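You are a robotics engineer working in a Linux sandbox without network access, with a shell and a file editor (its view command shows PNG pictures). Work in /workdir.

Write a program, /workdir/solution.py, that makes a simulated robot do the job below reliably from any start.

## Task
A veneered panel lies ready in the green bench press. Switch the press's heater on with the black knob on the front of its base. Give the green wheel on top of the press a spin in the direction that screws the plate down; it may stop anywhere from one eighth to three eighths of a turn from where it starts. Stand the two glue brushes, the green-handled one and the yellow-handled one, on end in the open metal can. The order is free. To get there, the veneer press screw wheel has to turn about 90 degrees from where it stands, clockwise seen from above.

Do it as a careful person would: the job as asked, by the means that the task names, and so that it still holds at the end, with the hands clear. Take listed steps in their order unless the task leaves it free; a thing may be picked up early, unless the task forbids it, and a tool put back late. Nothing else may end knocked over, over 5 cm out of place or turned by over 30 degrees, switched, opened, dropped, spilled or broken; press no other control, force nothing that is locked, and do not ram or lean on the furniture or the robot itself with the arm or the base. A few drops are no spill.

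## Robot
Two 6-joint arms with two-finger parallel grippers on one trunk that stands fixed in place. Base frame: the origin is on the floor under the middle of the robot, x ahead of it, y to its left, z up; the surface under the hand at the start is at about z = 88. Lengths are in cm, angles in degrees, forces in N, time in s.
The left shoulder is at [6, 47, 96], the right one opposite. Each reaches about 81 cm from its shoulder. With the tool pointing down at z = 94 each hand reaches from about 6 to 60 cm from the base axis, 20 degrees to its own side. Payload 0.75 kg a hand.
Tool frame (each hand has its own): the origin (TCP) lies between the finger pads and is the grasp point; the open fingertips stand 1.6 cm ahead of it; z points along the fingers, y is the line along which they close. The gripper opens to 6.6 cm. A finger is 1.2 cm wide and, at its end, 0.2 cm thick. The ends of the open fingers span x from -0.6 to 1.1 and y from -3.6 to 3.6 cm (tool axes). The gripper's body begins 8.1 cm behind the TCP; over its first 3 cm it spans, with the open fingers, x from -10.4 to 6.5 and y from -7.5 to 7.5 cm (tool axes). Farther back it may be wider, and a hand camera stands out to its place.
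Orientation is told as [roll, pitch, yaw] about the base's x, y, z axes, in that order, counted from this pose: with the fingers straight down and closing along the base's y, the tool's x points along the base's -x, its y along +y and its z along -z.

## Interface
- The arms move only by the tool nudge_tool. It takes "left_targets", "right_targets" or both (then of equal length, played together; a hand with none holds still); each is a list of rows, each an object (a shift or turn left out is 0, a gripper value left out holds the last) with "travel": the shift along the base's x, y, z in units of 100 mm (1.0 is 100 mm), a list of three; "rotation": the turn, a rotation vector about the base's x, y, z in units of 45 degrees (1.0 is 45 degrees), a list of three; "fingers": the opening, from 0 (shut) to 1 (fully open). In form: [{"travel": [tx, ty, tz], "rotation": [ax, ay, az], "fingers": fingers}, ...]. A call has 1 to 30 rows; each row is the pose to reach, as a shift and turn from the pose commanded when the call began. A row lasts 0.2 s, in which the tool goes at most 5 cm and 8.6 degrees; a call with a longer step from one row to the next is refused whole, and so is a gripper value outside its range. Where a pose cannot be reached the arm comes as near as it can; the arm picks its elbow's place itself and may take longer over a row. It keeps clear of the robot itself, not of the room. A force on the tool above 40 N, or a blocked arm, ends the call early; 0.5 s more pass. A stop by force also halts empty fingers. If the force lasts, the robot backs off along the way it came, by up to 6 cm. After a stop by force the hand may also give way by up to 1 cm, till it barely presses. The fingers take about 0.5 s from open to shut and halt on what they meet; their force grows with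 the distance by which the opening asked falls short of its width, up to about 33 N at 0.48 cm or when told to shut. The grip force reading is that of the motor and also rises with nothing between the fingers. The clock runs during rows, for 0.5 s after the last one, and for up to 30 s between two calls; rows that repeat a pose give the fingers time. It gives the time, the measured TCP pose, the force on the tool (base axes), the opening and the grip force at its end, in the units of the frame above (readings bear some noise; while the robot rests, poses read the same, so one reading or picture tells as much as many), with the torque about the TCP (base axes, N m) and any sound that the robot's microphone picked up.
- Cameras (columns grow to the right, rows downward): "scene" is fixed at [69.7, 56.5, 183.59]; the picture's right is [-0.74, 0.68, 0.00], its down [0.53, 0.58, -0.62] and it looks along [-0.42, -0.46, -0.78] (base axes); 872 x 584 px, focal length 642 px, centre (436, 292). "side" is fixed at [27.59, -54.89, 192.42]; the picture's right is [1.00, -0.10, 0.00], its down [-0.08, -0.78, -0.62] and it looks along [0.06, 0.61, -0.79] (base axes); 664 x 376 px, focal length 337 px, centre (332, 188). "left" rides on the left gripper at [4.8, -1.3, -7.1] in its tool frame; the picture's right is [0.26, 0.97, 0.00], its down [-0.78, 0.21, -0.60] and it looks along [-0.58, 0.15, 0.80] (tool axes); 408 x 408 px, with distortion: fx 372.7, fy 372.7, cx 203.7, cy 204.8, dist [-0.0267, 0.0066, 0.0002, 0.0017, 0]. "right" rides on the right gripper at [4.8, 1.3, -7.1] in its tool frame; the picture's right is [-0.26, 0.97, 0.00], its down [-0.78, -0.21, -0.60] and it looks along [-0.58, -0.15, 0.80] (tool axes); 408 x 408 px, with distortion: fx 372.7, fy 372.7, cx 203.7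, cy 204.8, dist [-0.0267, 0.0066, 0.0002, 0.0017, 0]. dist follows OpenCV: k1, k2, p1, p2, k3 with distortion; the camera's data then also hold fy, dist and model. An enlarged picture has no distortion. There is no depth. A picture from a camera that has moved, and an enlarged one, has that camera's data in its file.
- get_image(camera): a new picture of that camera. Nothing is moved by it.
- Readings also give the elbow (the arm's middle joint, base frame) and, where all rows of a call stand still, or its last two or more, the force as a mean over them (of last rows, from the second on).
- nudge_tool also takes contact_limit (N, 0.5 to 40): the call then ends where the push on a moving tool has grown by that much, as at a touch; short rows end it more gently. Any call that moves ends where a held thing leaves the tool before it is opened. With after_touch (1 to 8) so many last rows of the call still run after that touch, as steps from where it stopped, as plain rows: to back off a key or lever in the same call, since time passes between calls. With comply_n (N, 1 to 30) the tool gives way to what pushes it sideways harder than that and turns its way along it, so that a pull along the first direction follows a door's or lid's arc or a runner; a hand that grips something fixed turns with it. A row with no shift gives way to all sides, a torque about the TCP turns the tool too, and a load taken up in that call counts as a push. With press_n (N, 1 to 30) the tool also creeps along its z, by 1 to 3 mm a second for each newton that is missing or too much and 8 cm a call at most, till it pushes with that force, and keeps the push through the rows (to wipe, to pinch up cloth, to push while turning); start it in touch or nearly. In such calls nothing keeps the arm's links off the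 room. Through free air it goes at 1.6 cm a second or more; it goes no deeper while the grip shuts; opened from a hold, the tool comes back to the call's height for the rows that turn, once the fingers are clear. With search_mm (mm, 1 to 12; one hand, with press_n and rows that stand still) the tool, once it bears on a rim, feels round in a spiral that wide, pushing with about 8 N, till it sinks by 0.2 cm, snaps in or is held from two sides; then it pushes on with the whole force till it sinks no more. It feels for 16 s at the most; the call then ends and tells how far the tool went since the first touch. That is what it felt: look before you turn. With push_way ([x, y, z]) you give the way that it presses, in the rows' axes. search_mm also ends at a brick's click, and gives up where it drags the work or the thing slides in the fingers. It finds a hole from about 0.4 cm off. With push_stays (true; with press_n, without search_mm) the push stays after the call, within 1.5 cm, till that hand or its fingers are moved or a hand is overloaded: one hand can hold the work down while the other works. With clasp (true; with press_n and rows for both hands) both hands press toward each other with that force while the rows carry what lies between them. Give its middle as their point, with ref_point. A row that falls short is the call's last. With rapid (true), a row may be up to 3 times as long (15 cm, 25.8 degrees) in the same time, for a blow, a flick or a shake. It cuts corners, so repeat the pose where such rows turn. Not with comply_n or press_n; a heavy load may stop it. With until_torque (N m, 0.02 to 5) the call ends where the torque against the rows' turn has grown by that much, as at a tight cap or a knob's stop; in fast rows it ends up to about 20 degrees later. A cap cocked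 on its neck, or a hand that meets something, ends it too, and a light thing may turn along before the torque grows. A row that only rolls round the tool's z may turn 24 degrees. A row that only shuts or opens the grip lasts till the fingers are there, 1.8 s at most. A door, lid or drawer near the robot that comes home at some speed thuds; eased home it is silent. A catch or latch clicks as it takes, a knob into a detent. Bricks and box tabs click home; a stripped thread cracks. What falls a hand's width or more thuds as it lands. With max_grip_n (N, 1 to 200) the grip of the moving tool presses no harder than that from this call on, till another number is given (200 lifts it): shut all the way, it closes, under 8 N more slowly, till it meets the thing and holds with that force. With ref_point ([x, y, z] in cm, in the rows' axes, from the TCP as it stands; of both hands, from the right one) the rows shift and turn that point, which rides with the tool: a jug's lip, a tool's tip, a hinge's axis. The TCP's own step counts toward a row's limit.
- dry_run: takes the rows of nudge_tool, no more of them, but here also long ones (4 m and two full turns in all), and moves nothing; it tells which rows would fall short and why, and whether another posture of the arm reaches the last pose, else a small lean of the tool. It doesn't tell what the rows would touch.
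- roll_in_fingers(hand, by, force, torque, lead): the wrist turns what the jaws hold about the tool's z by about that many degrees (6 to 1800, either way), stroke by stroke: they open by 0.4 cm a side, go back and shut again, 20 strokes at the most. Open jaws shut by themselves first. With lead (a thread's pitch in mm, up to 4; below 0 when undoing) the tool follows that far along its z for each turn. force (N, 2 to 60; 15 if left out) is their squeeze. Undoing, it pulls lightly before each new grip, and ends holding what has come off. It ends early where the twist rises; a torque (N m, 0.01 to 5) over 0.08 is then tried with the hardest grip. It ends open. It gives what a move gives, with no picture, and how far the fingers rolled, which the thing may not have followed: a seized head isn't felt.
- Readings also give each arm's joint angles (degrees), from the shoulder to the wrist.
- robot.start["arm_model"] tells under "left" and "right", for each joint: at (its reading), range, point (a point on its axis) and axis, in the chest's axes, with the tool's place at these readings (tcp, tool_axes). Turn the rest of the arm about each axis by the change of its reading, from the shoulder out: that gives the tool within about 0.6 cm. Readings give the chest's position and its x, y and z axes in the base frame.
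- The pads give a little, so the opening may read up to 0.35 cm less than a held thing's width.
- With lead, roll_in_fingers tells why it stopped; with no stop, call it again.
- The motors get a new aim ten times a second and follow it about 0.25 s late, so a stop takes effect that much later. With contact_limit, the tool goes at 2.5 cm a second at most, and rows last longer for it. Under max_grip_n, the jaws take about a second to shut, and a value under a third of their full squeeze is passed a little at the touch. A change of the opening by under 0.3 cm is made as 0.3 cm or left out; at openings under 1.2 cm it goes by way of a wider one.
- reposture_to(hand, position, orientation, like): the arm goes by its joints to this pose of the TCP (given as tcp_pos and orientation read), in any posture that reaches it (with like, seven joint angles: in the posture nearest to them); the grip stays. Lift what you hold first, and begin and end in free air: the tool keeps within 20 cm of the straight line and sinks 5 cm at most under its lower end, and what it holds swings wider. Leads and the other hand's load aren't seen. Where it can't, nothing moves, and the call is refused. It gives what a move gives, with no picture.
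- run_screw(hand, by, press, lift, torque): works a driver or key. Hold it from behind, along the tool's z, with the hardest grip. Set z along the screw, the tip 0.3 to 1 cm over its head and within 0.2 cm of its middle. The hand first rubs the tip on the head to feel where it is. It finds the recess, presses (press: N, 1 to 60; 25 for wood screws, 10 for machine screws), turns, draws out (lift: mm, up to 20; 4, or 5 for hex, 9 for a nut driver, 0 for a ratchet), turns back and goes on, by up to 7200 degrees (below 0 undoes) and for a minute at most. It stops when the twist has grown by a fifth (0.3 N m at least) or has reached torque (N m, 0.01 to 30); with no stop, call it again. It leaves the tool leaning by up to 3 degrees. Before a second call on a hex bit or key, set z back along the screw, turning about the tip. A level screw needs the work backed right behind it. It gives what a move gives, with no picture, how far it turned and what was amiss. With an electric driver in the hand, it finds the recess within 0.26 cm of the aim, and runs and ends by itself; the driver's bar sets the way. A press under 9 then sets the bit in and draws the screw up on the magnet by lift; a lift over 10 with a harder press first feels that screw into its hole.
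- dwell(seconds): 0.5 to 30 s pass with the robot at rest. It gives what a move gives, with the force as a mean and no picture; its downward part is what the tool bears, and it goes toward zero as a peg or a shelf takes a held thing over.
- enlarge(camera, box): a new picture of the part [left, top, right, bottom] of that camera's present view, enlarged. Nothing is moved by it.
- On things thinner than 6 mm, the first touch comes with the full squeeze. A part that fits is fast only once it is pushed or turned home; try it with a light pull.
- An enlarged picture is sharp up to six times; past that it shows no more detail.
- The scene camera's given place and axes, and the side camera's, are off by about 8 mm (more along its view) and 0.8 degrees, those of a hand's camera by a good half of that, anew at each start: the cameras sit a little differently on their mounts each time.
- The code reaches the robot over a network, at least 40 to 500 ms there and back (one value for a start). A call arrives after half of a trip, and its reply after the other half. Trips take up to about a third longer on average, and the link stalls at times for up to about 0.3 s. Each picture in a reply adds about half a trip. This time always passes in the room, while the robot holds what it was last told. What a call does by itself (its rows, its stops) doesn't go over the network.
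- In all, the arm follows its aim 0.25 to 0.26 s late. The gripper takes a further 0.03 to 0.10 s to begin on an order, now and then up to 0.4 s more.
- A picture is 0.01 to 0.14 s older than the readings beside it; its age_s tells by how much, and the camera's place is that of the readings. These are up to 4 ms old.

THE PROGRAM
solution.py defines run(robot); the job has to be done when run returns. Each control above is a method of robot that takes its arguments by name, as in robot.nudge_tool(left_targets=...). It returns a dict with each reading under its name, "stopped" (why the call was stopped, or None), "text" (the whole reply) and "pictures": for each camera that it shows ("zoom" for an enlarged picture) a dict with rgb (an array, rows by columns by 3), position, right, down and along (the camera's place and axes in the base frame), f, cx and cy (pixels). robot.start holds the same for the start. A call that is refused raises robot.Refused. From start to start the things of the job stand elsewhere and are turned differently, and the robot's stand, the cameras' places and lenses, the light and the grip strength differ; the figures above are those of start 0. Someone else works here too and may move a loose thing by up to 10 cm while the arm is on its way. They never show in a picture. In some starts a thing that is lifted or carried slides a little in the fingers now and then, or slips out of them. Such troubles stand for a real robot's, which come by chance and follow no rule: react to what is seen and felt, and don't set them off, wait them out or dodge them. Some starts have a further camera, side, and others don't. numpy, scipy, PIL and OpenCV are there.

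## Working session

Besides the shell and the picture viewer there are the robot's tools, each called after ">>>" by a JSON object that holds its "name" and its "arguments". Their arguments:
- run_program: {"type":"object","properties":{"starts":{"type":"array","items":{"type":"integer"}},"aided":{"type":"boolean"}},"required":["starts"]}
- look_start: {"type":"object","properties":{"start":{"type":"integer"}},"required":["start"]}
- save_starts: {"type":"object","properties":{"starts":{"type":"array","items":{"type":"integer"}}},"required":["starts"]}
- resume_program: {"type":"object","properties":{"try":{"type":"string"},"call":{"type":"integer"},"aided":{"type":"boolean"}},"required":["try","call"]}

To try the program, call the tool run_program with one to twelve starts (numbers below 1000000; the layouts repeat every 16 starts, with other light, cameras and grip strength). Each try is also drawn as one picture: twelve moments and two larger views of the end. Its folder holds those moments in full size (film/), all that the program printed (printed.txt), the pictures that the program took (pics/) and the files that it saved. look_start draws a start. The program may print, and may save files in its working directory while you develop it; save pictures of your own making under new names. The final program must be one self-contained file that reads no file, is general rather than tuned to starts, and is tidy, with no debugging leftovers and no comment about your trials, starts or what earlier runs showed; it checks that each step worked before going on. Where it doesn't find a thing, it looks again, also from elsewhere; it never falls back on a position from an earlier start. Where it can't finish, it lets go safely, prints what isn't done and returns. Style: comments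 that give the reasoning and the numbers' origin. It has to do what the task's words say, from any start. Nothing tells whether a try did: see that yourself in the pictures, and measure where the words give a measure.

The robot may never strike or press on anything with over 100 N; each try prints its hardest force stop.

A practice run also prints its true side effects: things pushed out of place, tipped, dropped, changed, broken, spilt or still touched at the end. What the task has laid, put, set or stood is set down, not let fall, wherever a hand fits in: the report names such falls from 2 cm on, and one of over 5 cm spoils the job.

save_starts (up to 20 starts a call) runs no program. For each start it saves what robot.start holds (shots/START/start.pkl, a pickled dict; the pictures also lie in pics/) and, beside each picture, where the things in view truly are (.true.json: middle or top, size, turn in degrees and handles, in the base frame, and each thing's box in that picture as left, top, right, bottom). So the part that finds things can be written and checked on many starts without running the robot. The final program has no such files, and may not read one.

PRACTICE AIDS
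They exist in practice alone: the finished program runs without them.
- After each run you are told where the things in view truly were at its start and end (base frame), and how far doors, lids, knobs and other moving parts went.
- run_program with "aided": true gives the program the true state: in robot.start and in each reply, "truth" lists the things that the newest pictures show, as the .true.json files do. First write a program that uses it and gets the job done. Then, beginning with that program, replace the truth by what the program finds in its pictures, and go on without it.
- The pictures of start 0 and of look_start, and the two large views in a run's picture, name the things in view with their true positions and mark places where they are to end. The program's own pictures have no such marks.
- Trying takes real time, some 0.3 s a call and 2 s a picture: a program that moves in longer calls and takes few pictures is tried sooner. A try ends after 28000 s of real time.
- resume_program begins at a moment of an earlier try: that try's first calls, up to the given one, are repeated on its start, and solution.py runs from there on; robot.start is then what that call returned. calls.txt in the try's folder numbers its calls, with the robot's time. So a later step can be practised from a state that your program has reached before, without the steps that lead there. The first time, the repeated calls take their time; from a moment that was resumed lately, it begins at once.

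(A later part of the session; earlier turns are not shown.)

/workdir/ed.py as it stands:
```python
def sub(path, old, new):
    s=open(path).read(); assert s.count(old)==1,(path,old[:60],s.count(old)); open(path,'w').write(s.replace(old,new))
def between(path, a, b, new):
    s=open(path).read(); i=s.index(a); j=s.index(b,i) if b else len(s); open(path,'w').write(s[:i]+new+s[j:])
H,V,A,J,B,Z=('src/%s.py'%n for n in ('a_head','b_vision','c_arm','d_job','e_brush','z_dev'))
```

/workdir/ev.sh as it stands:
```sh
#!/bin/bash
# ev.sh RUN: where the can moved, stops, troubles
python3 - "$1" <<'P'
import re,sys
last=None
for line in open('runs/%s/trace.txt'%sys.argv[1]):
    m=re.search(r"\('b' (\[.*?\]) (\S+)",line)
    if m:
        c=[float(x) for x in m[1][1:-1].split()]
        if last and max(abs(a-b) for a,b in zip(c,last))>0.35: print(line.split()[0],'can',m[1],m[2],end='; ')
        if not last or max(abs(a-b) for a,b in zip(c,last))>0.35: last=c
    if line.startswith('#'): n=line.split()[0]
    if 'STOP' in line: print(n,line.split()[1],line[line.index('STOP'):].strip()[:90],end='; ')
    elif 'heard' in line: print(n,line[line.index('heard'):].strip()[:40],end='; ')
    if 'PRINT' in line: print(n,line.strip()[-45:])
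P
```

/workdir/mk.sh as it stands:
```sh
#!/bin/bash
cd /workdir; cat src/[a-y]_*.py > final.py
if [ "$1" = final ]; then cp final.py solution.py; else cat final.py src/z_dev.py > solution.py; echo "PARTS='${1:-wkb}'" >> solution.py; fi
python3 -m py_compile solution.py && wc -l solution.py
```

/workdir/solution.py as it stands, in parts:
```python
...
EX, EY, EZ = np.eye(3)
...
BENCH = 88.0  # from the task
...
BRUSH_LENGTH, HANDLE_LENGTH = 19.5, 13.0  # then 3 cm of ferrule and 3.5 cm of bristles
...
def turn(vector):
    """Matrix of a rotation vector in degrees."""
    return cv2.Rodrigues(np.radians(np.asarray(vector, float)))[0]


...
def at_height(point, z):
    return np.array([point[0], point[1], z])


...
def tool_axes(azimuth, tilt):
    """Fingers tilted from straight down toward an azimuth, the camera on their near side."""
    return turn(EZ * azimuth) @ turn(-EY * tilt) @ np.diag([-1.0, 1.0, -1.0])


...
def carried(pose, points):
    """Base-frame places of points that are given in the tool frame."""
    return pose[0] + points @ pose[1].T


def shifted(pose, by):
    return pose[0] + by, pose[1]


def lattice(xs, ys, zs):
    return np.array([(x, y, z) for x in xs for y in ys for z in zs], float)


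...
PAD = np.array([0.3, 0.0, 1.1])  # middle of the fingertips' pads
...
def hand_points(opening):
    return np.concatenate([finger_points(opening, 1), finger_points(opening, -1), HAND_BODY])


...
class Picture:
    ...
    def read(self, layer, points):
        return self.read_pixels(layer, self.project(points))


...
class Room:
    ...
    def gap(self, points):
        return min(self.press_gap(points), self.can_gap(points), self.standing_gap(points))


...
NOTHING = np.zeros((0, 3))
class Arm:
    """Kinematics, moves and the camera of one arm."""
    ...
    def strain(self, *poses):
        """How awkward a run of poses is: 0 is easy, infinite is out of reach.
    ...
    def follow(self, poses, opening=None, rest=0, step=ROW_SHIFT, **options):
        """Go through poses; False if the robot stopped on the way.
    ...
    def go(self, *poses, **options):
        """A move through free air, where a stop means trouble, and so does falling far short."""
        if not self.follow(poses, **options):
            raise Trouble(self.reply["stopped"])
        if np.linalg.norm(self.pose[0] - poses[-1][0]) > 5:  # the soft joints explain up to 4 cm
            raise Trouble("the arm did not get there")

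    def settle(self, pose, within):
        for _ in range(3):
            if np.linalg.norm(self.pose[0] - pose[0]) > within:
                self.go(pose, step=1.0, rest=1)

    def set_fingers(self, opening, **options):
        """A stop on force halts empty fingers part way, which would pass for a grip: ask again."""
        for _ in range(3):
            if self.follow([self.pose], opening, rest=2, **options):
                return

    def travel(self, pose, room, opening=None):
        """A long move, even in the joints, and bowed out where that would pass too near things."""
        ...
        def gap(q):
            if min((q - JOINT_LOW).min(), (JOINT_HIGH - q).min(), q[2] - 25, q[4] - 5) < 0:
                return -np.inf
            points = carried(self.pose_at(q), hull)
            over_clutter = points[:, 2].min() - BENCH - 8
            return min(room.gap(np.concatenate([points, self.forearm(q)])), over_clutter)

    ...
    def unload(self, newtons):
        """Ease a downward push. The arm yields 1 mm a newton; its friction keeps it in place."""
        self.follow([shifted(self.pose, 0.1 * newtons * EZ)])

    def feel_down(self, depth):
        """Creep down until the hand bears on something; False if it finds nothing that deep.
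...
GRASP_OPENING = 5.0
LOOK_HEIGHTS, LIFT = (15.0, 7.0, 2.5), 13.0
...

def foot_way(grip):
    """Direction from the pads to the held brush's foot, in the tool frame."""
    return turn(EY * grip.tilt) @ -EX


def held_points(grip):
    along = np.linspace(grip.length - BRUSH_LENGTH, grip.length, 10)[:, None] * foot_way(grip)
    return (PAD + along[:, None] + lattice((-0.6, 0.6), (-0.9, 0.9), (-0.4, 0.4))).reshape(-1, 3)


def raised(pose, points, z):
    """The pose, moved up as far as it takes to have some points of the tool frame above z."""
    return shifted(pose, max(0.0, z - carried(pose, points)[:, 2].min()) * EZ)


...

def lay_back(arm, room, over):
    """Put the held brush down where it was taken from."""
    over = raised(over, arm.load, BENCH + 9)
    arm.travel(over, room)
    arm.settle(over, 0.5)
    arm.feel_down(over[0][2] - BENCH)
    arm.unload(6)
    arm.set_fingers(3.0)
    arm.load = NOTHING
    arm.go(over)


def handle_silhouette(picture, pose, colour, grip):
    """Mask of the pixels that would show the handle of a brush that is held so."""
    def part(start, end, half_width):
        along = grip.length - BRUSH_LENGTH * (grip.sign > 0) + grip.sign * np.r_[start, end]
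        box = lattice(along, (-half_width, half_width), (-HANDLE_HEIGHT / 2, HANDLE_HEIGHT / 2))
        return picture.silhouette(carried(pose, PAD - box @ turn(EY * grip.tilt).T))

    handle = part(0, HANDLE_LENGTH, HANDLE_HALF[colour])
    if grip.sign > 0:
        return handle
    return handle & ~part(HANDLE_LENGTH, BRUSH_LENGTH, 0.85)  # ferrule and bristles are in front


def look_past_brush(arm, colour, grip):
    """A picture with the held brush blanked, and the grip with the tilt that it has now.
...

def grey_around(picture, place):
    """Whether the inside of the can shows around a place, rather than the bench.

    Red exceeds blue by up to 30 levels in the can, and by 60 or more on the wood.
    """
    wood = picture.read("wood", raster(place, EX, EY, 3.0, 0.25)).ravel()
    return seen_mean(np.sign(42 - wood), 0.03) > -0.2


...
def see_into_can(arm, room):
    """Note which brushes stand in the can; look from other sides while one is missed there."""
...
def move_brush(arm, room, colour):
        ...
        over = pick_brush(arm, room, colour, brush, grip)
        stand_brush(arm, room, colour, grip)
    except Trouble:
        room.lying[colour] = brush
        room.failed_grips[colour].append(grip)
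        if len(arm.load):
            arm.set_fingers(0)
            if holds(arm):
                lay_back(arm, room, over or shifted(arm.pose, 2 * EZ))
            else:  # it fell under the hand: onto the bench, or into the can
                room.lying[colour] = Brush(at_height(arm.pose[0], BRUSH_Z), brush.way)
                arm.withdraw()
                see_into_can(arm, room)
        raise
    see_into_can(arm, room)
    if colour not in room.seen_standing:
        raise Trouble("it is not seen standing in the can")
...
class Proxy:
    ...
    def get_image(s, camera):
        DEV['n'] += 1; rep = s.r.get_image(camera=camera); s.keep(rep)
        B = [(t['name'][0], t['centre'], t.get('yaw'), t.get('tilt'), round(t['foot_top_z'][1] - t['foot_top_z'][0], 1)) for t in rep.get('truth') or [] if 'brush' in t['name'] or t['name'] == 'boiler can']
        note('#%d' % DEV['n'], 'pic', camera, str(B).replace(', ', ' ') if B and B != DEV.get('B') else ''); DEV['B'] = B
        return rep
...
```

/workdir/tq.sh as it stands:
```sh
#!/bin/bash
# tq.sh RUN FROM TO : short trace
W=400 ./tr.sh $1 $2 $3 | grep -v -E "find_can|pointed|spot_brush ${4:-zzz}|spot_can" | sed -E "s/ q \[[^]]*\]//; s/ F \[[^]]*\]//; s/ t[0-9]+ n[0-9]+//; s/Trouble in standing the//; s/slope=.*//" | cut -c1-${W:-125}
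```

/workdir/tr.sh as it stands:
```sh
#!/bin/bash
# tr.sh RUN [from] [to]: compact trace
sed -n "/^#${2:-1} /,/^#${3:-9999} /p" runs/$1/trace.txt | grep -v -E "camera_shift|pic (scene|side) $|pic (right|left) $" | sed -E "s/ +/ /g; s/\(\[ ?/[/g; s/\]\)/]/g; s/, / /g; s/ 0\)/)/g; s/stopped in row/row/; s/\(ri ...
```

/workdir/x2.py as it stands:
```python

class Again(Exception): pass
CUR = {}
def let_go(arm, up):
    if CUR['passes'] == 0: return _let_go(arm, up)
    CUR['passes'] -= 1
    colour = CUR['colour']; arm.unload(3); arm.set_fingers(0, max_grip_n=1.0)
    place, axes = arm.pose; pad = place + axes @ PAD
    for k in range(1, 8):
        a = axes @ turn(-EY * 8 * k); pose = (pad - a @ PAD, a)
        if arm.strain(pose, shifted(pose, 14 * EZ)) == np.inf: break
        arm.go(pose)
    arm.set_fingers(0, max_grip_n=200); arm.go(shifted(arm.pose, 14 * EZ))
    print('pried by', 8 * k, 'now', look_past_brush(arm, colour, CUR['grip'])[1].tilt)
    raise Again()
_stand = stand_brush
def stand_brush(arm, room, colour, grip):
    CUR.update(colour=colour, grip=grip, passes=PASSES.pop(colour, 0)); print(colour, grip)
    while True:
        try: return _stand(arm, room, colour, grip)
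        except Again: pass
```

```bash
cd /workdir && cat > /tmp/e.py <<'E'
exec(open('ed.py').read())
sub(B,'''def foot_way(grip):
    """Direction from the pads to the held brush's foot, in the tool frame."""
    return turn(EY * grip.tilt) @ -EX
''','''def foot_way(tilt):
    """Direction from the pads to the held brush's foot, in the tool frame."""
    return turn(EY * tilt) @ -EX
''')
sub(B,'''    along = np.linspace(grip.length - BRUSH_LENGTH, grip.length, 10)[:, None] * foot_way(grip)
    return (PAD + along[:, None] + lattice((-0.6, 0.6), (-0.9, 0.9), (-0.4, 0.4))).reshape(-1, 3)
''','''    along = np.linspace(grip.length - BRUSH_LENGTH, grip.length, 10)[:, None, None]
    section = lattice((-0.6, 0.6), (-0.9, 0.9), (-0.4, 0.4))
    return (PAD + along * foot_way(grip.tilt) + section).reshape(-1, 3)
''')
between(B,'def lay_back(','def handle_silhouette','')
sub(B,'''def grey_around(''','''def lay_back(arm, room, colour, grip, over):
    """Put the held brush down where it was taken from.

    If it has swung down, its foot goes to that end's old place, or as near as the hand can come.
    The hand then sinks along an arc round the foot, and the brush swings back between the pads.
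    """
    tilt = look_past_brush(arm, colour, grip)[1].tilt
    arc = [grip.length * over[1] @ (foot_way(tilt) - foot_way(between))
           for between in np.linspace(tilt, grip.tilt, 12)]
    for share in (1.0, 0.7, 0.4, 0.0):
        start = raised(shifted(over, -share * at_height(arc[-1], 0)), arm.load, BENCH + 9)
        hull = carried(start, np.concatenate([hand_points(GRASP_OPENING), arm.load]))
        if arm.strain(start) < np.inf and min(room.gap(hull), room.gap(hull - 9 * EZ)) > 1.5:
            break
    arm.travel(start, room)
    arm.settle(start, 0.5)
    arm.feel_down(start[0][2] - BENCH)
    touch = arm.pose
    arm.follow([shifted(touch, by) for by in arc if touch[0][2] + by[2] > BENCH + 5], step=1.0)
    arm.feel_down(7.0)
    arm.unload(6)
    arm.set_fingers(3.0)
    arm.load = NOTHING
    arm.go(shifted(arm.pose, LIFT * EZ))


def grey_around(''')
sub(B,"lay_back(arm, room, over or shifted(arm.pose, 2 * EZ))","lay_back(arm, room, colour, grip, over or shifted(arm.pose, 2 * EZ))")
E
python3 /tmp/e.py; grep -n "foot_way" src/*; grep -h "PRINT" runs/039_start163/trace.txt | head; ./mk.sh b; cat x2.py >> solution.py; echo "PASSES={'green':2,'yellow':1}" >> solution.py
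```

```text
src/e_brush.py:25:def foot_way(tilt):
src/e_brush.py:33:    return (PAD + along * foot_way(grip.tilt) + section).reshape(-1, 3)
src/e_brush.py:326:    arc = [grip.length * over[1] @ (foot_way(tilt) - foot_way(between))
PRINT green Grip(sign=-1, length=14.5, tilt=30, lean=0, slope=np.float64(1.1035540501027943))
PRINT pried by 56 now 60
PRINT pried by 56 now 124
PRINT Trouble in standing the green brush in the can: the can is out of reach
PRINT green Grip(sign=-1, length=14.5, tilt=20, lean=0, slope=np.float64(0.8595254494944288))
PRINT yellow Grip(sign=-1, length=14.5, tilt=30, lean=0, slope=np.float64(1.1035540501027943))
PRINT pried by 24 now 34
PRINT pried by 24 now 34
PRINT The whole job is done.
1706 solution.py
```

>>> {"name": "run_program", "arguments": {"starts": [163,160,3,10], "aided": true}}

```text
start 163: the program ran to its end; ended at 427 s after 275 calls; force stops 0; side effects: boiler can was pushed out of place; picture: runs/040_start163/film.png
truly, at the start (base frame, cm): veneer press heater switch middle [46.8, 36.0, 91.6], turned to -0.0 degrees (shut 0.0, open 90.0); veneer press screw wheel middle [62.7, 23.0, 122.3], turned to 0.0 degrees (shut 0.0, open 1800.0); glue brush middle [36.0, -22.6, 88.6], turned 10.0 degrees; boiler can middle [33.8, -4.3, 93.5], turned 84.0 degrees; hide glue brush middle [45.5, -28.5, 88.6], turned 3.0 degrees; glue rag middle [35.3, -44.7, 88.3], its own corners [[26.9, -52.5, 88.4], [42.6, -53.0, 88.3], [43.4, -37.3, 88.3], [27.7, -36.8, 88.4]], 100% lying open; brad tacker trigger middle [60.8, -67.0, 104.3], slid to -0.0 (shut 0.0, open 0.4); veneer press platen middle [63.0, 23.0, 103.2], slid to 0.0 (shut 0.0, open 4.0); brad tacker safety nose middle [57.6, -67.0, 89.1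], slid to -0.0 (shut 0.0, open 0.4); tack cloth middle [36.2, 73.3, 80.3], its own corners [[28.6, 63.9, 80.4], [45.2, 65.7, 80.4], [43.6, 82.3, 80.3], [27.0, 80.5, 80.4]], 100% lying open; laid-up veneer panel middle [63.0, 23.0, 97.4], turned 0.0 degrees
truly, at the end (base frame, cm): veneer press heater switch middle [46.8, 36.0, 91.6], turned to -0.0 degrees (shut 0.0, open 90.0); veneer press screw wheel middle [62.7, 23.0, 122.3], turned to 0.0 degrees (shut 0.0, open 1800.0); glue brush middle [25.9, -6.1, 97.9], turned -90.0 degrees; boiler can middle [26.3, -10.5, 93.5], turned 72.0 degrees; hide glue brush middle [22.9, -13.2, 98.0], turned 52.0 degrees; glue rag middle [35.3, -44.7, 88.3], its own corners [[26.9, -52.5, 88.4], [42.6, -53.0, 88.3], [43.4, -37.3, 88.3], [27.7, -36.8, 88.4]], 100% lying open; brad tacker trigger middle [60.8, -67.0, 104.3], slid to -0.0 (shut 0.0, open 0.4); veneer press platen middle [63.0, 23.0, 103.2], slid to 0.0 (shut 0.0, open 4.0); brad tacker safety nose middle [57.6, -67.0, 89.1], slid to -0.0 (shut 0.0, open 0.4); tack cloth middle [36.2, 73.3, 80.3], its own corners [[28.6, 63.9, 80.4], [45.2, 65.7, 80.4], [43.6, 82.3, 80.3], [27.0, 80.5, 80.4]], 100% lying open; laid-up veneer panel middle [63.0, 23.0, 97.4], turned 0.0 degrees; sander battery middle [41.0, -88.0, 101.0], turned -90.0 degrees
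truly, parts that move: veneer press heater switch turns from 0 (shut) to 90 (open) degrees: -0 at the start, -0 to -0 on the way, -0 at the end; veneer press screw wheel turns from 0 (shut) to 1800 (open) degrees: 0 at the start, 0 to 0 on the way, 0 at the end; brad tacker trigger slides from 0 (shut) to 4 (open) mm: -0 at the start, -0 to -0 on the way, -0 at the end; veneer press platen slides from 0 (shut) to 40 (open) mm: 0 at the start, 0 to 0 on the way, 0 at the end; brad tacker safety nose slides from 0 (shut) to 4 (open) mm: -0 at the start, -0 to -0 on the way, -0 at the end; clamp cupboard door turns from 0 (shut) to 100 (open) degrees: 0 at the start, 0 to 0 on the way, 0 at the end; knob drawer slides from 0 (shut) to 306 (open) mm: 0 at the start, 0 to 0 on the way, 0 at the end
Trouble in standing the green brush in the can: stopped in row 6 (right hand): the held thing left the tool; the commanded pose is now the measured one
green Grip(sign=-1, length=14.5, tilt=30, lean=0, slope=np.float64(1.1035540501027943))
pried by 56 now 60
pried by 56 now 124
Trouble in standing the green brush in the can: the can is out of reach
Trouble in standing the green brush in the can: stopped in row 9 (right hand): the held thing left the tool; the commanded pose is now the measured one
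green Grip(sign=-1, length=14.5, tilt=10, lean=0, slope=np.float64(0.6557306814586603))
yellow Grip(sign=-1, length=14.5, tilt=30, lean=0, slope=np.float64(1.1035540501027943))
pried by 56 now 60
The whole job is done.

start 160: the program ran to its end; ended at 300 s after 170 calls; force stops 0; side effects: none; picture: runs/040_start160/film.png
truly, at the start (base frame, cm): veneer press heater switch middle [46.8, 36.0, 91.6], turned to -0.0 degrees (shut 0.0, open 90.0); veneer press screw wheel middle [62.7, 23.0, 122.3], turned to 0.0 degrees (shut 0.0, open 1800.0); glue brush middle [33.9, -11.6, 88.6], turned 105.0 degrees; boiler can middle [45.0, -8.0, 93.5], turned 0.0 degrees; hide glue brush middle [35.7, -27.2, 88.6], turned 7.0 degrees; glue rag middle [35.3, -44.7, 88.3], its own corners [[26.9, -52.5, 88.4], [42.6, -53.0, 88.3], [43.4, -37.3, 88.3], [27.7, -36.8, 88.4]], 100% lying open; brad tacker trigger middle [60.8, -67.0, 104.3], slid to -0.0 (shut 0.0, open 0.4); veneer press platen middle [63.0, 23.0, 103.2], slid to 0.0 (shut 0.0, open 4.0); brad tacker safety nose middle [57.6, -67.0, 89.1], slid to -0.0 (shut 0.0, open 0.4); tack cloth middle [36.2, 73.3, 80.3], its own corners [[28.6, 63.9, 80.4], [45.2, 65.7, 80.4], [43.6, 82.3, 80.3], [27.0, 80.5, 80.4]], 100% lying open
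truly, at the end (base frame, cm): veneer press heater switch middle [46.8, 36.0, 91.6], turned to -0.0 degrees (shut 0.0, open 90.0); veneer press screw wheel middle [62.7, 23.0, 122.3], turned to 0.0 degrees (shut 0.0, open 1800.0); glue brush middle [38.4, -4.8, 96.2], turned -53.0 degrees; boiler can middle [40.3, -6.1, 93.5], turned -1.0 degrees; hide glue brush middle [39.7, -4.0, 96.4], turned -54.0 degrees; glue rag middle [35.3, -44.7, 88.3], its own corners [[26.9, -52.5, 88.4], [42.6, -53.0, 88.3], [43.4, -37.3, 88.3], [27.7, -36.8, 88.4]], 100% lying open; brad tacker trigger middle [60.8, -67.0, 104.3], slid to -0.0 (shut 0.0, open 0.4); veneer press platen middle [63.0, 23.0, 103.2], slid to 0.0 (shut 0.0, open 4.0); brad tacker safety nose middle [57.6, -67.0, 89.1], slid to -0.0 (shut 0.0, open 0.4); tack cloth middle [36.2, 73.3, 80.3], its own corners [[28.6, 63.9, 80.4], [45.2, 65.7, 80.4], [43.6, 82.3, 80.3], [27.0, 80.5, 80.4]], 100% lying open
truly, parts that move: veneer press heater switch turns from 0 (shut) to 90 (open) degrees: -0 at the start, -0 to -0 on the way, -0 at the end; veneer press screw wheel turns from 0 (shut) to 1800 (open) degrees: 0 at the start, 0 to 0 on the way, 0 at the end; brad tacker trigger slides from 0 (shut) to 4 (open) mm: -0 at the start, -0 to -0 on the way, -0 at the end; veneer press platen slides from 0 (shut) to 40 (open) mm: 0 at the start, 0 to 0 on the way, 0 at the end; brad tacker safety nose slides from 0 (shut) to 4 (open) mm: -0 at the start, -0 to -0 on the way, -0 at the end; knob drawer slides from 0 (shut) to 306 (open) mm: 0 at the start, 0 to 0 on the way, 0 at the end; clamp cupboard door turns from 0 (shut) to 100 (open) degrees: 0 at the start, 0 to 0 on the way, 0 at the end
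green Grip(sign=-1, length=14.5, tilt=20, lean=-10, slope=np.float64(0.8595254494944288))
pried by 40 now 34
pried by 56 now 68
yellow Grip(sign=-1, length=14.5, tilt=30, lean=0, slope=np.float64(1.1035540501027943))
pried by 16 now 44
The whole job is done.

start 3: the program ran to its end; ended at 369 s after 236 calls; force stops 0; side effects: boiler can was pushed out of place; picture: runs/040_start3/film.png
truly, at the start (base frame, cm): veneer press heater switch middle [46.8, 36.0, 91.6], turned to -0.0 degrees (shut 0.0, open 90.0); veneer press screw wheel middle [62.7, 23.0, 122.3], turned to 0.0 degrees (shut 0.0, open 1800.0); glue brush middle [36.0, -22.6, 88.6], turned 10.0 degrees; boiler can middle [33.8, -4.3, 93.5], turned 84.0 degrees; hide glue brush middle [45.5, -28.5, 88.6], turned 3.0 degrees; glue rag middle [35.3, -44.7, 88.3], its own corners [[26.9, -52.5, 88.4], [42.6, -53.0, 88.3], [43.4, -37.3, 88.3], [27.7, -36.8, 88.4]], 100% lying open; brad tacker trigger middle [60.8, -67.0, 104.3], slid to -0.0 (shut 0.0, open 0.4); veneer press platen middle [63.0, 23.0, 103.2], slid to 0.0 (shut 0.0, open 4.0); brad tacker safety nose middle [57.6, -67.0, 89.1], slid to -0.0 (shut 0.0, open 0.4); tack cloth middle [36.2, 73.3, 80.3], its own corners [[28.6, 63.9, 80.4], [45.2, 65.7, 80.4], [43.6, 82.3, 80.3], [27.0, 80.5, 80.4]], 100% lying open
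truly, at the end (base frame, cm): veneer press heater switch middle [46.8, 36.0, 91.6], turned to -0.0 degrees (shut 0.0, open 90.0); veneer press screw wheel middle [62.7, 23.0, 122.3], turned to 0.0 degrees (shut 0.0, open 1800.0); glue brush middle [25.3, -10.6, 98.0], turned 27.0 degrees; boiler can middle [29.0, -8.1, 93.5], turned 73.0 degrees; hide glue brush middle [32.9, -6.3, 98.0], turned -156.0 degrees; glue rag middle [35.3, -44.7, 88.3], its own corners [[26.9, -52.5, 88.4], [42.6, -53.0, 88.3], [43.4, -37.3, 88.3], [27.7, -36.8, 88.4]], 100% lying open; brad tacker trigger middle [60.8, -67.0, 104.3], slid to -0.0 (shut 0.0, open 0.4); veneer press platen middle [63.0, 23.0, 103.2], slid to 0.0 (shut 0.0, open 4.0); brad tacker safety nose middle [57.6, -67.0, 89.1], slid to -0.0 (shut 0.0, open 0.4); tack cloth middle [36.2, 73.3, 80.3], its own corners [[28.6, 63.9, 80.4], [45.2, 65.7, 80.4], [43.6, 82.3, 80.3], [27.0, 80.5, 80.4]], 100% lying open
truly, parts that move: veneer press heater switch turns from 0 (shut) to 90 (open) degrees: -0 at the start, -0 to -0 on the way, -0 at the end; veneer press screw wheel turns from 0 (shut) to 1800 (open) degrees: 0 at the start, 0 to 0 on the way, 0 at the end; brad tacker trigger slides from 0 (shut) to 4 (open) mm: -0 at the start, -0 to -0 on the way, -0 at the end; veneer press platen slides from 0 (shut) to 40 (open) mm: 0 at the start, 0 to 0 on the way, 0 at the end; brad tacker safety nose slides from 0 (shut) to 4 (open) mm: -0 at the start, -0 to -0 on the way, -0 at the end; knob drawer slides from 0 (shut) to 306 (open) mm: 0 at the start, 0 to 0 on the way, 0 at the end
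green Grip(sign=-1, length=14.5, tilt=30, lean=0, slope=np.float64(1.1035540501027943))
pried by 56 now 58
pried by 56 now 122
Trouble in standing the green brush in the can: the can is out of reach
green Grip(sign=-1, length=14.5, tilt=30, lean=0, slope=np.float64(1.1035540501027943))
Trouble in standing the yellow brush in the can: it does not lie where it was seen
yellow Grip(sign=-1, length=14.5, tilt=30, lean=0, slope=np.float64(1.1035540501027943))
pried by 32 now 40
The whole job is done.

start 10: the program ran to its end; ended at 244 s after 169 calls; force stops 0; side effects: none; picture: runs/040_start10/film.png
truly, at the start (base frame, cm): veneer press heater switch middle [56.8, 36.0, 91.6], turned to -0.0 degrees (shut 0.0, open 90.0); veneer press screw wheel middle [72.7, 23.0, 122.3], turned to 0.0 degrees (shut 0.0, open 1800.0); glue brush middle [44.3, -16.8, 88.6], turned -95.0 degrees; boiler can middle [53.8, -11.4, 93.5], turned 92.0 degrees; hide glue brush middle [44.7, -30.1, 88.6], turned -2.0 degrees; glue rag middle [45.3, -44.7, 88.3], its own corners [[36.9, -52.5, 88.4], [52.6, -53.0, 88.3], [53.4, -37.3, 88.3], [37.7, -36.8, 88.4]], 100% lying open
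truly, at the end (base frame, cm): veneer press heater switch middle [56.8, 36.0, 91.6], turned to -0.0 degrees (shut 0.0, open 90.0); veneer press screw wheel middle [72.7, 23.0, 122.3], turned to 0.0 degrees (shut 0.0, open 1800.0); glue brush middle [47.7, -8.4, 97.9], turned -159.0 degrees; boiler can middle [51.9, -8.5, 93.5], turned 106.0 degrees; hide glue brush middle [55.8, -10.4, 98.0], turned 152.0 degrees; glue rag middle [45.3, -44.7, 88.3], its own corners [[36.9, -52.5, 88.4], [52.6, -53.0, 88.3], [53.4, -37.3, 88.3], [37.7, -36.8, 88.4]], 100% lying open
truly, parts that move: veneer press heater switch turns from 0 (shut) to 90 (open) degrees: -0 at the start, -0 to -0 on the way, -0 at the end; veneer press screw wheel turns from 0 (shut) to 1800 (open) degrees: 0 at the start, 0 to 0 on the way, 0 at the end; brad tacker trigger slides from 0 (shut) to 4 (open) mm: -0 at the start, -0 to -0 on the way, -0 at the end; veneer press platen slides from 0 (shut) to 40 (open) mm: 0 at the start, 0 to 0 on the way, 0 at the end
green Grip(sign=1, length=14.5, tilt=30, lean=0, slope=np.float64(1.1035540501027943))
pried by 16 now 44
pried by 32 now 56
Trouble in standing the yellow brush in the can: it does not lie where it was seen
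yellow Grip(sign=-1, length=14.5, tilt=20, lean=0, slope=np.float64(0.8595254494944288))
pried by 8 now 24
The whole job is done.
```

```bash
cd /workdir && for r in 163 3; do echo == $r; ./ev.sh 040_start$r; echo; grep -n -E "lay_back" runs/040_start$r/trace.txt | cut -c1-40 | head -3; done
```

```text
== 163
#25 pick_brush STOP stopped in row 6 (right hand): the held thing left the tool; the commanded pose is no; #30 l; the commanded pose is now the measured one
#53 lean=0, slope=np.float64(1.1035540501027943))
#80 can [31.7 -6.7 93.5] 66.0; #80 PRINT pried by 56 now 60
#107 can [30.1 -7.9 93.5] 70.0; #107 PRINT pried by 56 now 124
#126 een brush in the can: the can is out of reach
#148 pick_brush STOP stopped in row 9 (right hand): the held thing left the tool; the commanded pose is no; #153 l; the commanded pose is now the measured one
#175 lean=0, slope=np.float64(0.6557306814586603))
#219 lean=0, slope=np.float64(1.1035540501027943))
#249 can [27.7 -10.0 93.5] 63.0; #249 PRINT pried by 56 now 60
#274 can [26.3 -10.5 93.5] 72.0; #275 PRINT The whole job is done.

187:#119 lay_back r t185 n25 p [ 31.68 -
194:#126 lay_back r t198 n4 p [ 31.61 -2
== 3
#26 lean=0, slope=np.float64(1.1035540501027943))
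#53 can [32.3 -6.5 93.5] 67.0; #53 PRINT pried by 56 now 58
#79 can [30.1 -7.2 93.5] 76.0; #79 PRINT pried by 56 now 122
#99 een brush in the can: the can is out of reach
#122 lean=0, slope=np.float64(1.1035540501027943))
#147 can [29.0 -8.1 93.5] 73.0; #162 in the can: it does not lie where it was seen
#183 lean=0, slope=np.float64(1.1035540501027943))
#209 PRINT pried by 32 now 40
#236 PRINT The whole job is done.

141:#91 lay_back r t142 n25 p [ 32.18 -2
149:#99 lay_back r t157 n4 p [ 31.95 -24
```

```bash
cd /workdir && W=190 ./tq.sh 040_start163 112 155 yellow | cut -c1-190; echo; W=190 ./tq.sh 040_start3 84 106 yellow
```

```text
#112 settle r p [ 45.81 -21.43 113.19] w 1.52 
#113 feel_down r p [ 45.74 -21.53 110.71] w 1.52 press_n=6 
#114 feel_down r p [ 45.68 -21.58 108.25] w 1.52 press_n=6 
#115 feel_down r p [ 45.59 -21.68 105.98] w 1.52 press_n=6 
#116 feel_down r p [ 45.5 -21.79 103.9 ] w 1.52 press_n=6 
#117 feel_down r p [ 45.45 -21.84 102.18] w 1.52 press_n=6 
#118 feel_down r p [ 45.65 -21.79 102.17] w 1.52 press_n=6 
#119 lay_back r p [ 31.68 -24.32 93.28] w 1.52 
#120 feel_down r p [ 31.66 -24.23 92.1 ] w 1.52 press_n=6 
#121 feel_down r p [ 31.65 -24.2 91.01] w 1.52 press_n=6 
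#122 feel_down r p [ 31.75 -24.12 90.58] w 1.52 press_n=6 
#123 feel_down r p [ 31.77 -24.11 90.58] w 1.52 press_n=6 
#124 unload r p [ 31.66 -24.18 90.57] w 1.52 
#125 set_fingers r p [ 31.63 -24.25 90.54] w 3.00 
#126 lay_back r p [ 31.61 -24.39 102.38] w 3.00 
PRINT  green brush in the can: the can is out of reach
#127 set_fingers r p [ 31.57 -24.35 102.58] w 3.32 max_grip_n=200 
#128 withdraw r p [ 27.58 -24.64 111.4 ] w 3.32 
#129 travel r p [ 23.16 -30.04 114.53] w 6.60 
#130 pic right [('g' [33.7 -23.3 88.6] 9.0 0 1.2) ('b' [30.1 -7.9 93.5] 70.0 0 11.0) ('h' [45.5 -28.5 88.6] 3.0 0 1.2)]
 spot_brush green -> ([34.2  -25.77 88.6 ] -172 0.68)
 fit_brush green -> [34.12 -26.03 88.94] [-0.99 -0.15 0.04])| x [0.56 2.3 0.04] on 44/44
 plan_grip -> Grip(sign=-1 length=14.5 tilt=10 lean=0 
#131 travel r p [ 21.51 -27.8 105.27] w 6.60 
 spot_brush green -> ([35.  -25.08 88.6 ] -172 0.63)
 fit_brush green -> [34.04 -25.24 89.47] [-0.99 -0.15 0.03])| x [0.69 1.83 0.03] on 44/44
#133 pick_brush r p [ 26.39 -26.48 98.31] w 5.00 
 fit_brush green -> [33.51 -24.61 89.54] [-0.99 -0.16 0.06])| x [0.67 1.35 0.02] on 44/44
#135 pick_brush r p [ 28.89 -25.38 93.47] w 5.00 
 fit_brush green -> [33.6  -24.14 89.14] [-0.98 -0.17 0.05])| x [ 0.4 -0.51 0.02] on 44/44
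#137 settle r p [ 28.9 -25.39 92.94] w 5.00 
#138 settle r p [ 29.02 -24.91 93.27] w 5.00 
#139 feel_down r p [ 29.3 -24.51 91.85] w 5.00 press_n=6 
#140 feel_down r p [ 29.31 -24.52 89.86] w 5.00 press_n=6 
#141 feel_down r p [ 29.33 -24.51 89.83] w 5.04 press_n=6 
 fit_brush green -> [33.91 -23.79 88.69] [-0.98 -0.18 0.02])| x [ 0.43 -1.44 0.02] on 44/44
#143 unload r p [ 29.33 -24.52 89.82] w 5.00 
#144 set_fingers r p [ 29.32 -24.55 89.79] w 2.60 
#145 feel_down r p [ 29.33 -24.55 89.75] w 2.64 press_n=6 
#146 unload r p [ 29.33 -24.56 89.74] w 2.60 
#147 set_fingers r p [ 29.33 -24.58 89.79] w 1.48 
#148 pick_brush r p [ 29.26 -24.67 100.95] w 0.00 STOP row 9 the held thing left the tool; the commanded pose is now the measured one
#149 set_fingers r p [ 29.26 -24.67 100.94] w 0.00 
#150 set_fingers r p [ 29.26 -24.68 100.93] w 3.28 max_grip_n=200 
#151 withdraw r p [ 28.29 -24.63 110.02] w 3.28 
#152 travel r p [ 33.74 -16.01 127.18] w 6.60 
#153 pic right [('g' [31.8 -23.5 88.6] 9.0 0 1.2) ('b' [30.1 -7.9 93.5] 70.0 0 11.0) ('h' [45.5 -28.5 88.6] 3.0 0 1.2)]
 find_standing green -> None
 find_standing yellow -> None
PRINT  green brush in the can: row 9 the held thing left the tool; the commanded pose is now the measured one
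#154 set_fingers r p [ 33.82 -16.06 127.22] w 6.60 max_grip_n=200 
#155 withdraw r p [ 32.72 -19.73 134.09] w 6.60 

#84 settle r p [ 46.35 -21.49 113.29] w 1.49 
#85 feel_down r p [ 46.27 -21.5 110.86] w 1.49 press_n=6 
#86 feel_down r p [ 46.2 -21.57 108.38] w 1.49 press_n=6 
#87 feel_down r p [ 46.08 -21.63 106.08] w 1.49 press_n=6 
#88 feel_down r p [ 45.96 -21.72 103.93] w 1.49 press_n=6 
#89 feel_down r p [ 46.03 -21.69 102.63] w 1.48 press_n=6 
#90 feel_down r p [ 46.05 -21.69 102.63] w 1.48 press_n=6 
#91 lay_back r p [ 32.18 -24.38 94.12] w 1.50 
#92 feel_down r p [ 32.13 -24.32 93.01] w 1.50 press_n=6 
#93 feel_down r p [ 32.11 -24.3 92.12] w 1.50 press_n=6 
#94 feel_down r p [ 32.14 -24.29 91.12] w 1.50 press_n=6 
#95 feel_down r p [ 32.19 -24.26 90.59] w 1.50 press_n=6 
#96 feel_down r p [ 32.21 -24.26 90.59] w 1.50 press_n=6 
#97 unload r p [ 32.08 -24.36 90.58] w 1.50 
#98 set_fingers r p [ 31.85 -24.47 90.41] w 3.00 
#99 lay_back r p [ 31.95 -24.44 102.25] w 3.00 
PRINT  green brush in the can: the can is out of reach
#100 set_fingers r p [ 31.94 -24.4 102.56] w 3.30 max_grip_n=200 
#101 withdraw r p [ 28.21 -24.89 111.31] w 3.30 
#102 travel r p [ 23.31 -29.82 114.48] w 6.60 
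#103 pic right [('g' [35.1 -23.2 88.6] 10.0 0 1.2) ('b' [30.1 -7.2 93.5] 76.0 0 11.0) ('h' [45.5 -28.5 88.6] 3.0 0 1.2)]
 spot_brush green -> ([35.67 -25.55 88.6 ] -172 0.61)
 fit_brush green -> [35.38 -25.97 89.26] [-0.98 -0.17 0.04])| x [1.64 2.55 0.04] on 44/44
 plan_grip -> Grip(sign=-1 length=14.5 tilt=30 lean=0 
#104 travel r p [ 16.8 -29.16 105.81] w 6.60 
 spot_brush green -> ([39.26 -24.42 88.6 ] -172 0.54)
 fit_brush green -> [35.82 -24.89 90.68] [-0.99 -0.16 -0.01])| x [ 1.04 -0.5 0.04] on 44/44
#106 pick_brush r p [ 25.89 -26.65 99.19] w 5.00 
```

```bash
cd /workdir && cat rs_tail.py; cat x3.py | head -30; sed -n 108,124p runs/039_start160/calls.txt | cut -c1-160; head -5 runs/039_start160/trace.txt | cut -c1-200
```

```text
def show(robot, tag):
    t = {}
    for cam in ('scene', 'right'):
        r = robot.get_image(camera=cam)['truth']; r = r['things'] if isinstance(r, dict) and 'things' in r else r
        t.update({x['name']: x for x in r})
    can = np.array(t['boiler can']['centre']); o = ''
    for n in ('glue brush', 'hide glue brush'):
        if n in t and t[n]['centre'][2] > 92:
            b = t[n]; w = heading(b['yaw']) * np.cos(np.radians(b['tilt'])) + EZ * np.sin(np.radians(b['tilt'])); w = w * np.sign(w[2])
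            c = np.array(b['centre']) - can; f = c - 9.75 * w
            o += ' %s c[%.1f %.1f] z%.1f foot[%.1f %.1f] lean %.0f to %.0f' % (n[0], c[0], c[1], b['centre'][2], f[0], f[1], np.degrees(np.arccos(w[2])), azimuth_of(w))
    print(tag, 'can', can[:2], o)
    return t

def run(robot):
    robot.start['pictures'] = robot.get_image(camera='right')['pictures']
    arm = Arm(robot, 'right')
    t = show(robot, 'start'); can = np.array(t['boiler can']['centre'])
    n = min(('glue brush', 'hide glue brush'), key=lambda n: level_distance(t[n]['centre'], arm.pose[0]) if n in t else 99)
    up = unit(at_height(np.array(t[n]['centre']) - can, 0))
    print('y axis', arm.pose[1][:, 1].round(2), 'z axis', arm.pose[1][:, 2].round(2), 'F', arm.reply['right_wrist_force'])
    arm.unload(6)
    place, axes = arm.pose
    for opening in (2.2, 3.2, 4.4, 5.5, FULLY_OPEN):
        arm.set_fingers(opening); show(robot, 'w%.1f' % opening)
    place = place + 1.2 * axes[:, 1] * (axes[:, 1] @ up)
    arm.follow([(place, axes), (place - 2.5 * axes[:, 2], axes)], step=0.5); show(robot, 'back')
    arm.follow([(place - 7 * axes[:, 2] + rise * EZ, axes) for rise in (0, 9)], step=2.0); show(robot, 'away')

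_pick = pick_brush
def pick_brush(arm, room, colour, brush, grip):
    """Test rig: after the lift, pry the brush round in the fingers against the bench."""
    over = _pick(arm, room, colour, brush, grip)
    if colour in SWUNG: return over
    SWUNG.add(colour); place, axes = over
    for k in range(PASSES):
        arm.go(shifted(over, -9 * EZ))
        pad = place + axes @ PAD
        a = axes @ turn(-EY * 25); arm.go((pad - 9 * EZ - a @ PAD, a)); arm.set_fingers(0, max_grip_n=3); arm.feel_down(6); arm.set_fingers(0, max_grip_n=200)
        arm.go((pad - a @ PAD, a)); arm.go(over)
    return over
SWUNG = set()
108 184.2 s nudge_tool
109 185.6 s nudge_tool
110 187.8 s nudge_tool
111 189.6 s nudge_tool
112 189.9 s get_image
113 194.2 s nudge_tool
114 194.5 s get_image
115 197.9 s nudge_tool
116 198.2 s get_image
117 198.8 s enlarge
118 199.3 s enlarge
119 202.0 s nudge_tool
120 203.4 s nudge_tool
121 205.6 s nudge_tool
122 208.2 s nudge_tool
123 208.5 s get_image
124 212.1 s nudge_tool
  camera_shift -> [-0.28 0.61 0.03]
  camera_shift -> [ 0.21 0.21 -0.28]
#1 pic scene [('g' [33.9 -11.6 88.6] 105.0 0 1.2) ('b' [45.0 -8.0 93.5] 0.0 0 11.0) ('h' [35.7 -27.2 88.6] 7.0 0 1.2)]
#2 pic side 
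  spot_can -> [45.38 -8.47 99. ]
```

```bash
cd /workdir && cat > x4.py <<'E'

_run3 = run
def run(robot):
    P = {}
    for cam in ('left', 'right', 'scene', 'side'):
        try: P.update(robot.get_image(camera=cam)['pictures'])
        except robot.Refused: pass
    robot.start['pictures'] = P
    _run3(robot)
_init = Arm.__init__
def init(s, robot, side):
    _init(s, robot, side); s.home = (np.array([30.0, -47.0 * s.mirror, 115.8]), tool_axes(0, 0))
Arm.__init__ = init
_ach2 = achieved
def achieved(name, step, tries, arm, room):
    if SKIP in name:
        if not room.standing: see_into_can(arm, room)
        return True
    return _ach2(name, step, tries, arm, room)
E
./mk.sh b; cat x4.py >> solution.py; echo "SKIP='green'" >> solution.py
```

```text
1706 solution.py
```

>>> {"name": "resume_program", "arguments": {"try": "039_start160", "call": 98, "aided": true}}

```text
start 160: the program ran to its end; ended at 262 s after 57 calls; force stops 0; side effects: none; picture: runs/041_start160/film.png
truly, at the start (base frame, cm): veneer press heater switch middle [46.8, 36.0, 91.6], turned to -0.0 degrees (shut 0.0, open 90.0); veneer press screw wheel middle [62.7, 23.0, 122.3], turned to 0.0 degrees (shut 0.0, open 1800.0); glue brush middle [33.9, -11.6, 88.6], turned 105.0 degrees; boiler can middle [45.0, -8.0, 93.5], turned 0.0 degrees; hide glue brush middle [35.7, -27.2, 88.6], turned 7.0 degrees; glue rag middle [35.3, -44.7, 88.3], its own corners [[26.9, -52.5, 88.4], [42.6, -53.0, 88.3], [43.4, -37.3, 88.3], [27.7, -36.8, 88.4]], 100% lying open; brad tacker trigger middle [60.8, -67.0, 104.3], slid to -0.0 (shut 0.0, open 0.4); veneer press platen middle [63.0, 23.0, 103.2], slid to 0.0 (shut 0.0, open 4.0); brad tacker safety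 nose middle [57.6, -67.0, 89.1], slid to -0.0 (shut 0.0, open 0.4); tack cloth middle [36.2, 73.3, 80.3], its own corners [[28.6, 63.9, 80.4], [45.2, 65.7, 80.4], [43.6, 82.3, 80.3], [27.0, 80.5, 80.4]], 100% lying open
truly, at the end (base frame, cm): veneer press heater switch middle [46.8, 36.0, 91.6], turned to -0.0 degrees (shut 0.0, open 90.0); veneer press screw wheel middle [62.7, 23.0, 122.3], turned to 0.0 degrees (shut 0.0, open 1800.0); glue brush middle [42.5, -7.9, 96.1], turned 155.0 degrees; boiler can middle [44.6, -8.2, 93.5], turned -5.0 degrees; hide glue brush middle [41.6, -5.0, 98.0], turned 12.0 degrees; glue rag middle [35.3, -44.7, 88.3], its own corners [[26.9, -52.5, 88.4], [42.6, -53.0, 88.3], [43.4, -37.3, 88.3], [27.7, -36.8, 88.4]], 100% lying open; brad tacker trigger middle [60.8, -67.0, 104.3], slid to -0.0 (shut 0.0, open 0.4); veneer press platen middle [63.0, 23.0, 103.2], slid to 0.0 (shut 0.0, open 4.0); brad tacker safety nose middle [57.6, -67.0, 89.1], slid to -0.0 (shut 0.0, open 0.4); tack cloth middle [36.2, 73.3, 80.3], its own corners [[28.6, 63.9, 80.4], [45.2, 65.7, 80.4], [43.6, 82.3, 80.3], [27.0, 80.5, 80.4]], 100% lying open
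truly, parts that move: veneer press heater switch turns from 0 (shut) to 90 (open) degrees: -0 at the start, -0 to -0 on the way, -0 at the end; veneer press screw wheel turns from 0 (shut) to 1800 (open) degrees: 0 at the start, 0 to 0 on the way, 0 at the end; brad tacker trigger slides from 0 (shut) to 4 (open) mm: -0 at the start, -0 to -0 on the way, -0 at the end; veneer press platen slides from 0 (shut) to 40 (open) mm: 0 at the start, 0 to 0 on the way, 0 at the end; brad tacker safety nose slides from 0 (shut) to 4 (open) mm: -0 at the start, -0 to -0 on the way, -0 at the end; knob drawer slides from 0 (shut) to 306 (open) mm: 0 at the start, 0 to 0 on the way, 0 at the end; glide drawer slides from 0 (shut) to 306 (open) mm: 0 at the start, 0 to 0 on the way, 0 at the end; clamp cupboard door turns from 0 (shut) to 100 (open) degrees: 0 at the start, 0 to 0 on the way, 0 at the end
The whole job is done.
```

```bash
cd /workdir && W=170 ./tq.sh 041_start160 8 36 green; diff <(cat src_035/[a-y]_*.py) final.py | grep -c '^[<>]'
```

```text
#8 travel r p [ 24.58 -31.82 113.64] w 6.60 
 spot_brush yellow -> ([31.6 -28.1 88.6] -168 0.43)
 fit_brush yellow -> [31.76 -28.29 87.59] [-0.98 -0.18 -0.06])| x [-1.89 -3.31 -0.08] on 42/44
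 plan_grip -> Grip(sign=-1 length=14.5 tilt=20 lean=0 
#10 travel r p [ 16.02 -31.15 103.56] w 6.60 
 spot_brush yellow -> ([33.58 -26.37 88.6 ] -168 0.25)
 fit_brush yellow -> [32.52 -26.5  89. ] [-0.98 -0.19 -0. ])| x [-0.92 -0.01 -0.58] on 37/44
#12 pick_brush r p [ 23.93 -28.11 97.46] w 5.00 
 fit_brush yellow -> [31.18 -26.6  88.99] [-0.98 -0.21 0. ])| x [ 1.14 0.08 -0.66] on 38/44
#14 pick_brush r p [ 26.39 -27.59 92.69] w 5.00 
 fit_brush yellow -> [30.69 -26.38 88.98] [-0.98 -0.22 0.01])| x [ 0.31 0.7 -0.69] on 38/44
#16 settle r p [ 26.23 -27.39 92.56] w 5.00 
#17 feel_down r p [ 26.14 -27.53 90.85] w 5.00 press_n=6 
#18 feel_down r p [ 26.18 -27.51 89.85] w 5.02 press_n=6 
#19 feel_down r p [ 26.15 -27.52 89.84] w 4.98 press_n=6 
 fit_brush yellow -> [30.66 -26.18 88.98] [-0.98 -0.22 0.01])| x [ 0.28 0.61 -0.69] on 36/44
#21 unload r p [ 26.06 -27.57 89.84] w 4.96 
#22 set_fingers r p [ 25.94 -27.66 89.81] w 2.57 
#23 feel_down r p [ 26.1 -27.5 89.82] w 2.56 press_n=6 
#24 unload r p [ 26.06 -27.53 89.81] w 2.54 
#25 set_fingers r p [ 26.01 -27.61 89.79] w 1.09 
#26 pick_brush r p [ 26. -27.61 101.97] w 1.24 
#27 pic right [('g' [43.4 -6.6 96.1] 127.0 49 15.5) ('b' [45.0 -8.0 93.5] 0.0 0 11.0) ('h' [28.3 -26.9 95.7] 12.0 89 15.6)]
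 look_past_brush yellow -> (20 58)
#28 stand_brush r p [ 26.11 -27.47 107.93] w 1.08 
#29 travel r p [ 36. -17.04 121.32] w 1.08 
#30 pic right [('g' [43.4 -6.6 96.1] 127.0 49 15.5) ('b' [45.0 -8.0 93.5] 0.0 0 11.0) ('h' [36.9 -13.2 116.5] 78.0 91 19.1)]
 look_past_brush yellow -> (58 58)
 aim -> az 75 cost 6.3 centre-can [-4.35 1.16] sure False
#31 travel r p [ 41.8 -8.84 118.76] w 1.08 
#32 pic right [('g' [43.4 -6.6 96.1] 127.0 49 15.5) ('b' [45.0 -8.0 93.5] 0.0 0 11.0) ('h' [43.5 -6.0 113.3] 36.0 81 19.5)]
 look_past_brush yellow -> (58 58)
 grey_around -> True
#33 feel_down r p [ 42.36 -8.36 114.66] w 1.08 press_n=6 
#34 feel_down r p [ 42.34 -8.44 112.26] w 1.08 press_n=6 
#35 feel_down r p [ 42.28 -8.55 109.78] w 1.08 press_n=6 
#36 lower_into_can r p [ 41.7 -9.01 107.05] w 1.08 
263
```

```bash
cd /workdir && ./mk.sh final && awk 'length>100' solution.py; python3 -m pyflakes solution.py 2>&1 | head; rm -rf src_042; cp -r src src_042; md5sum solution.py
```

```text
1627 solution.py
python3.13: No module named pyflakes
62bcf10c101eb567b74c0a6349e03402  solution.py
```

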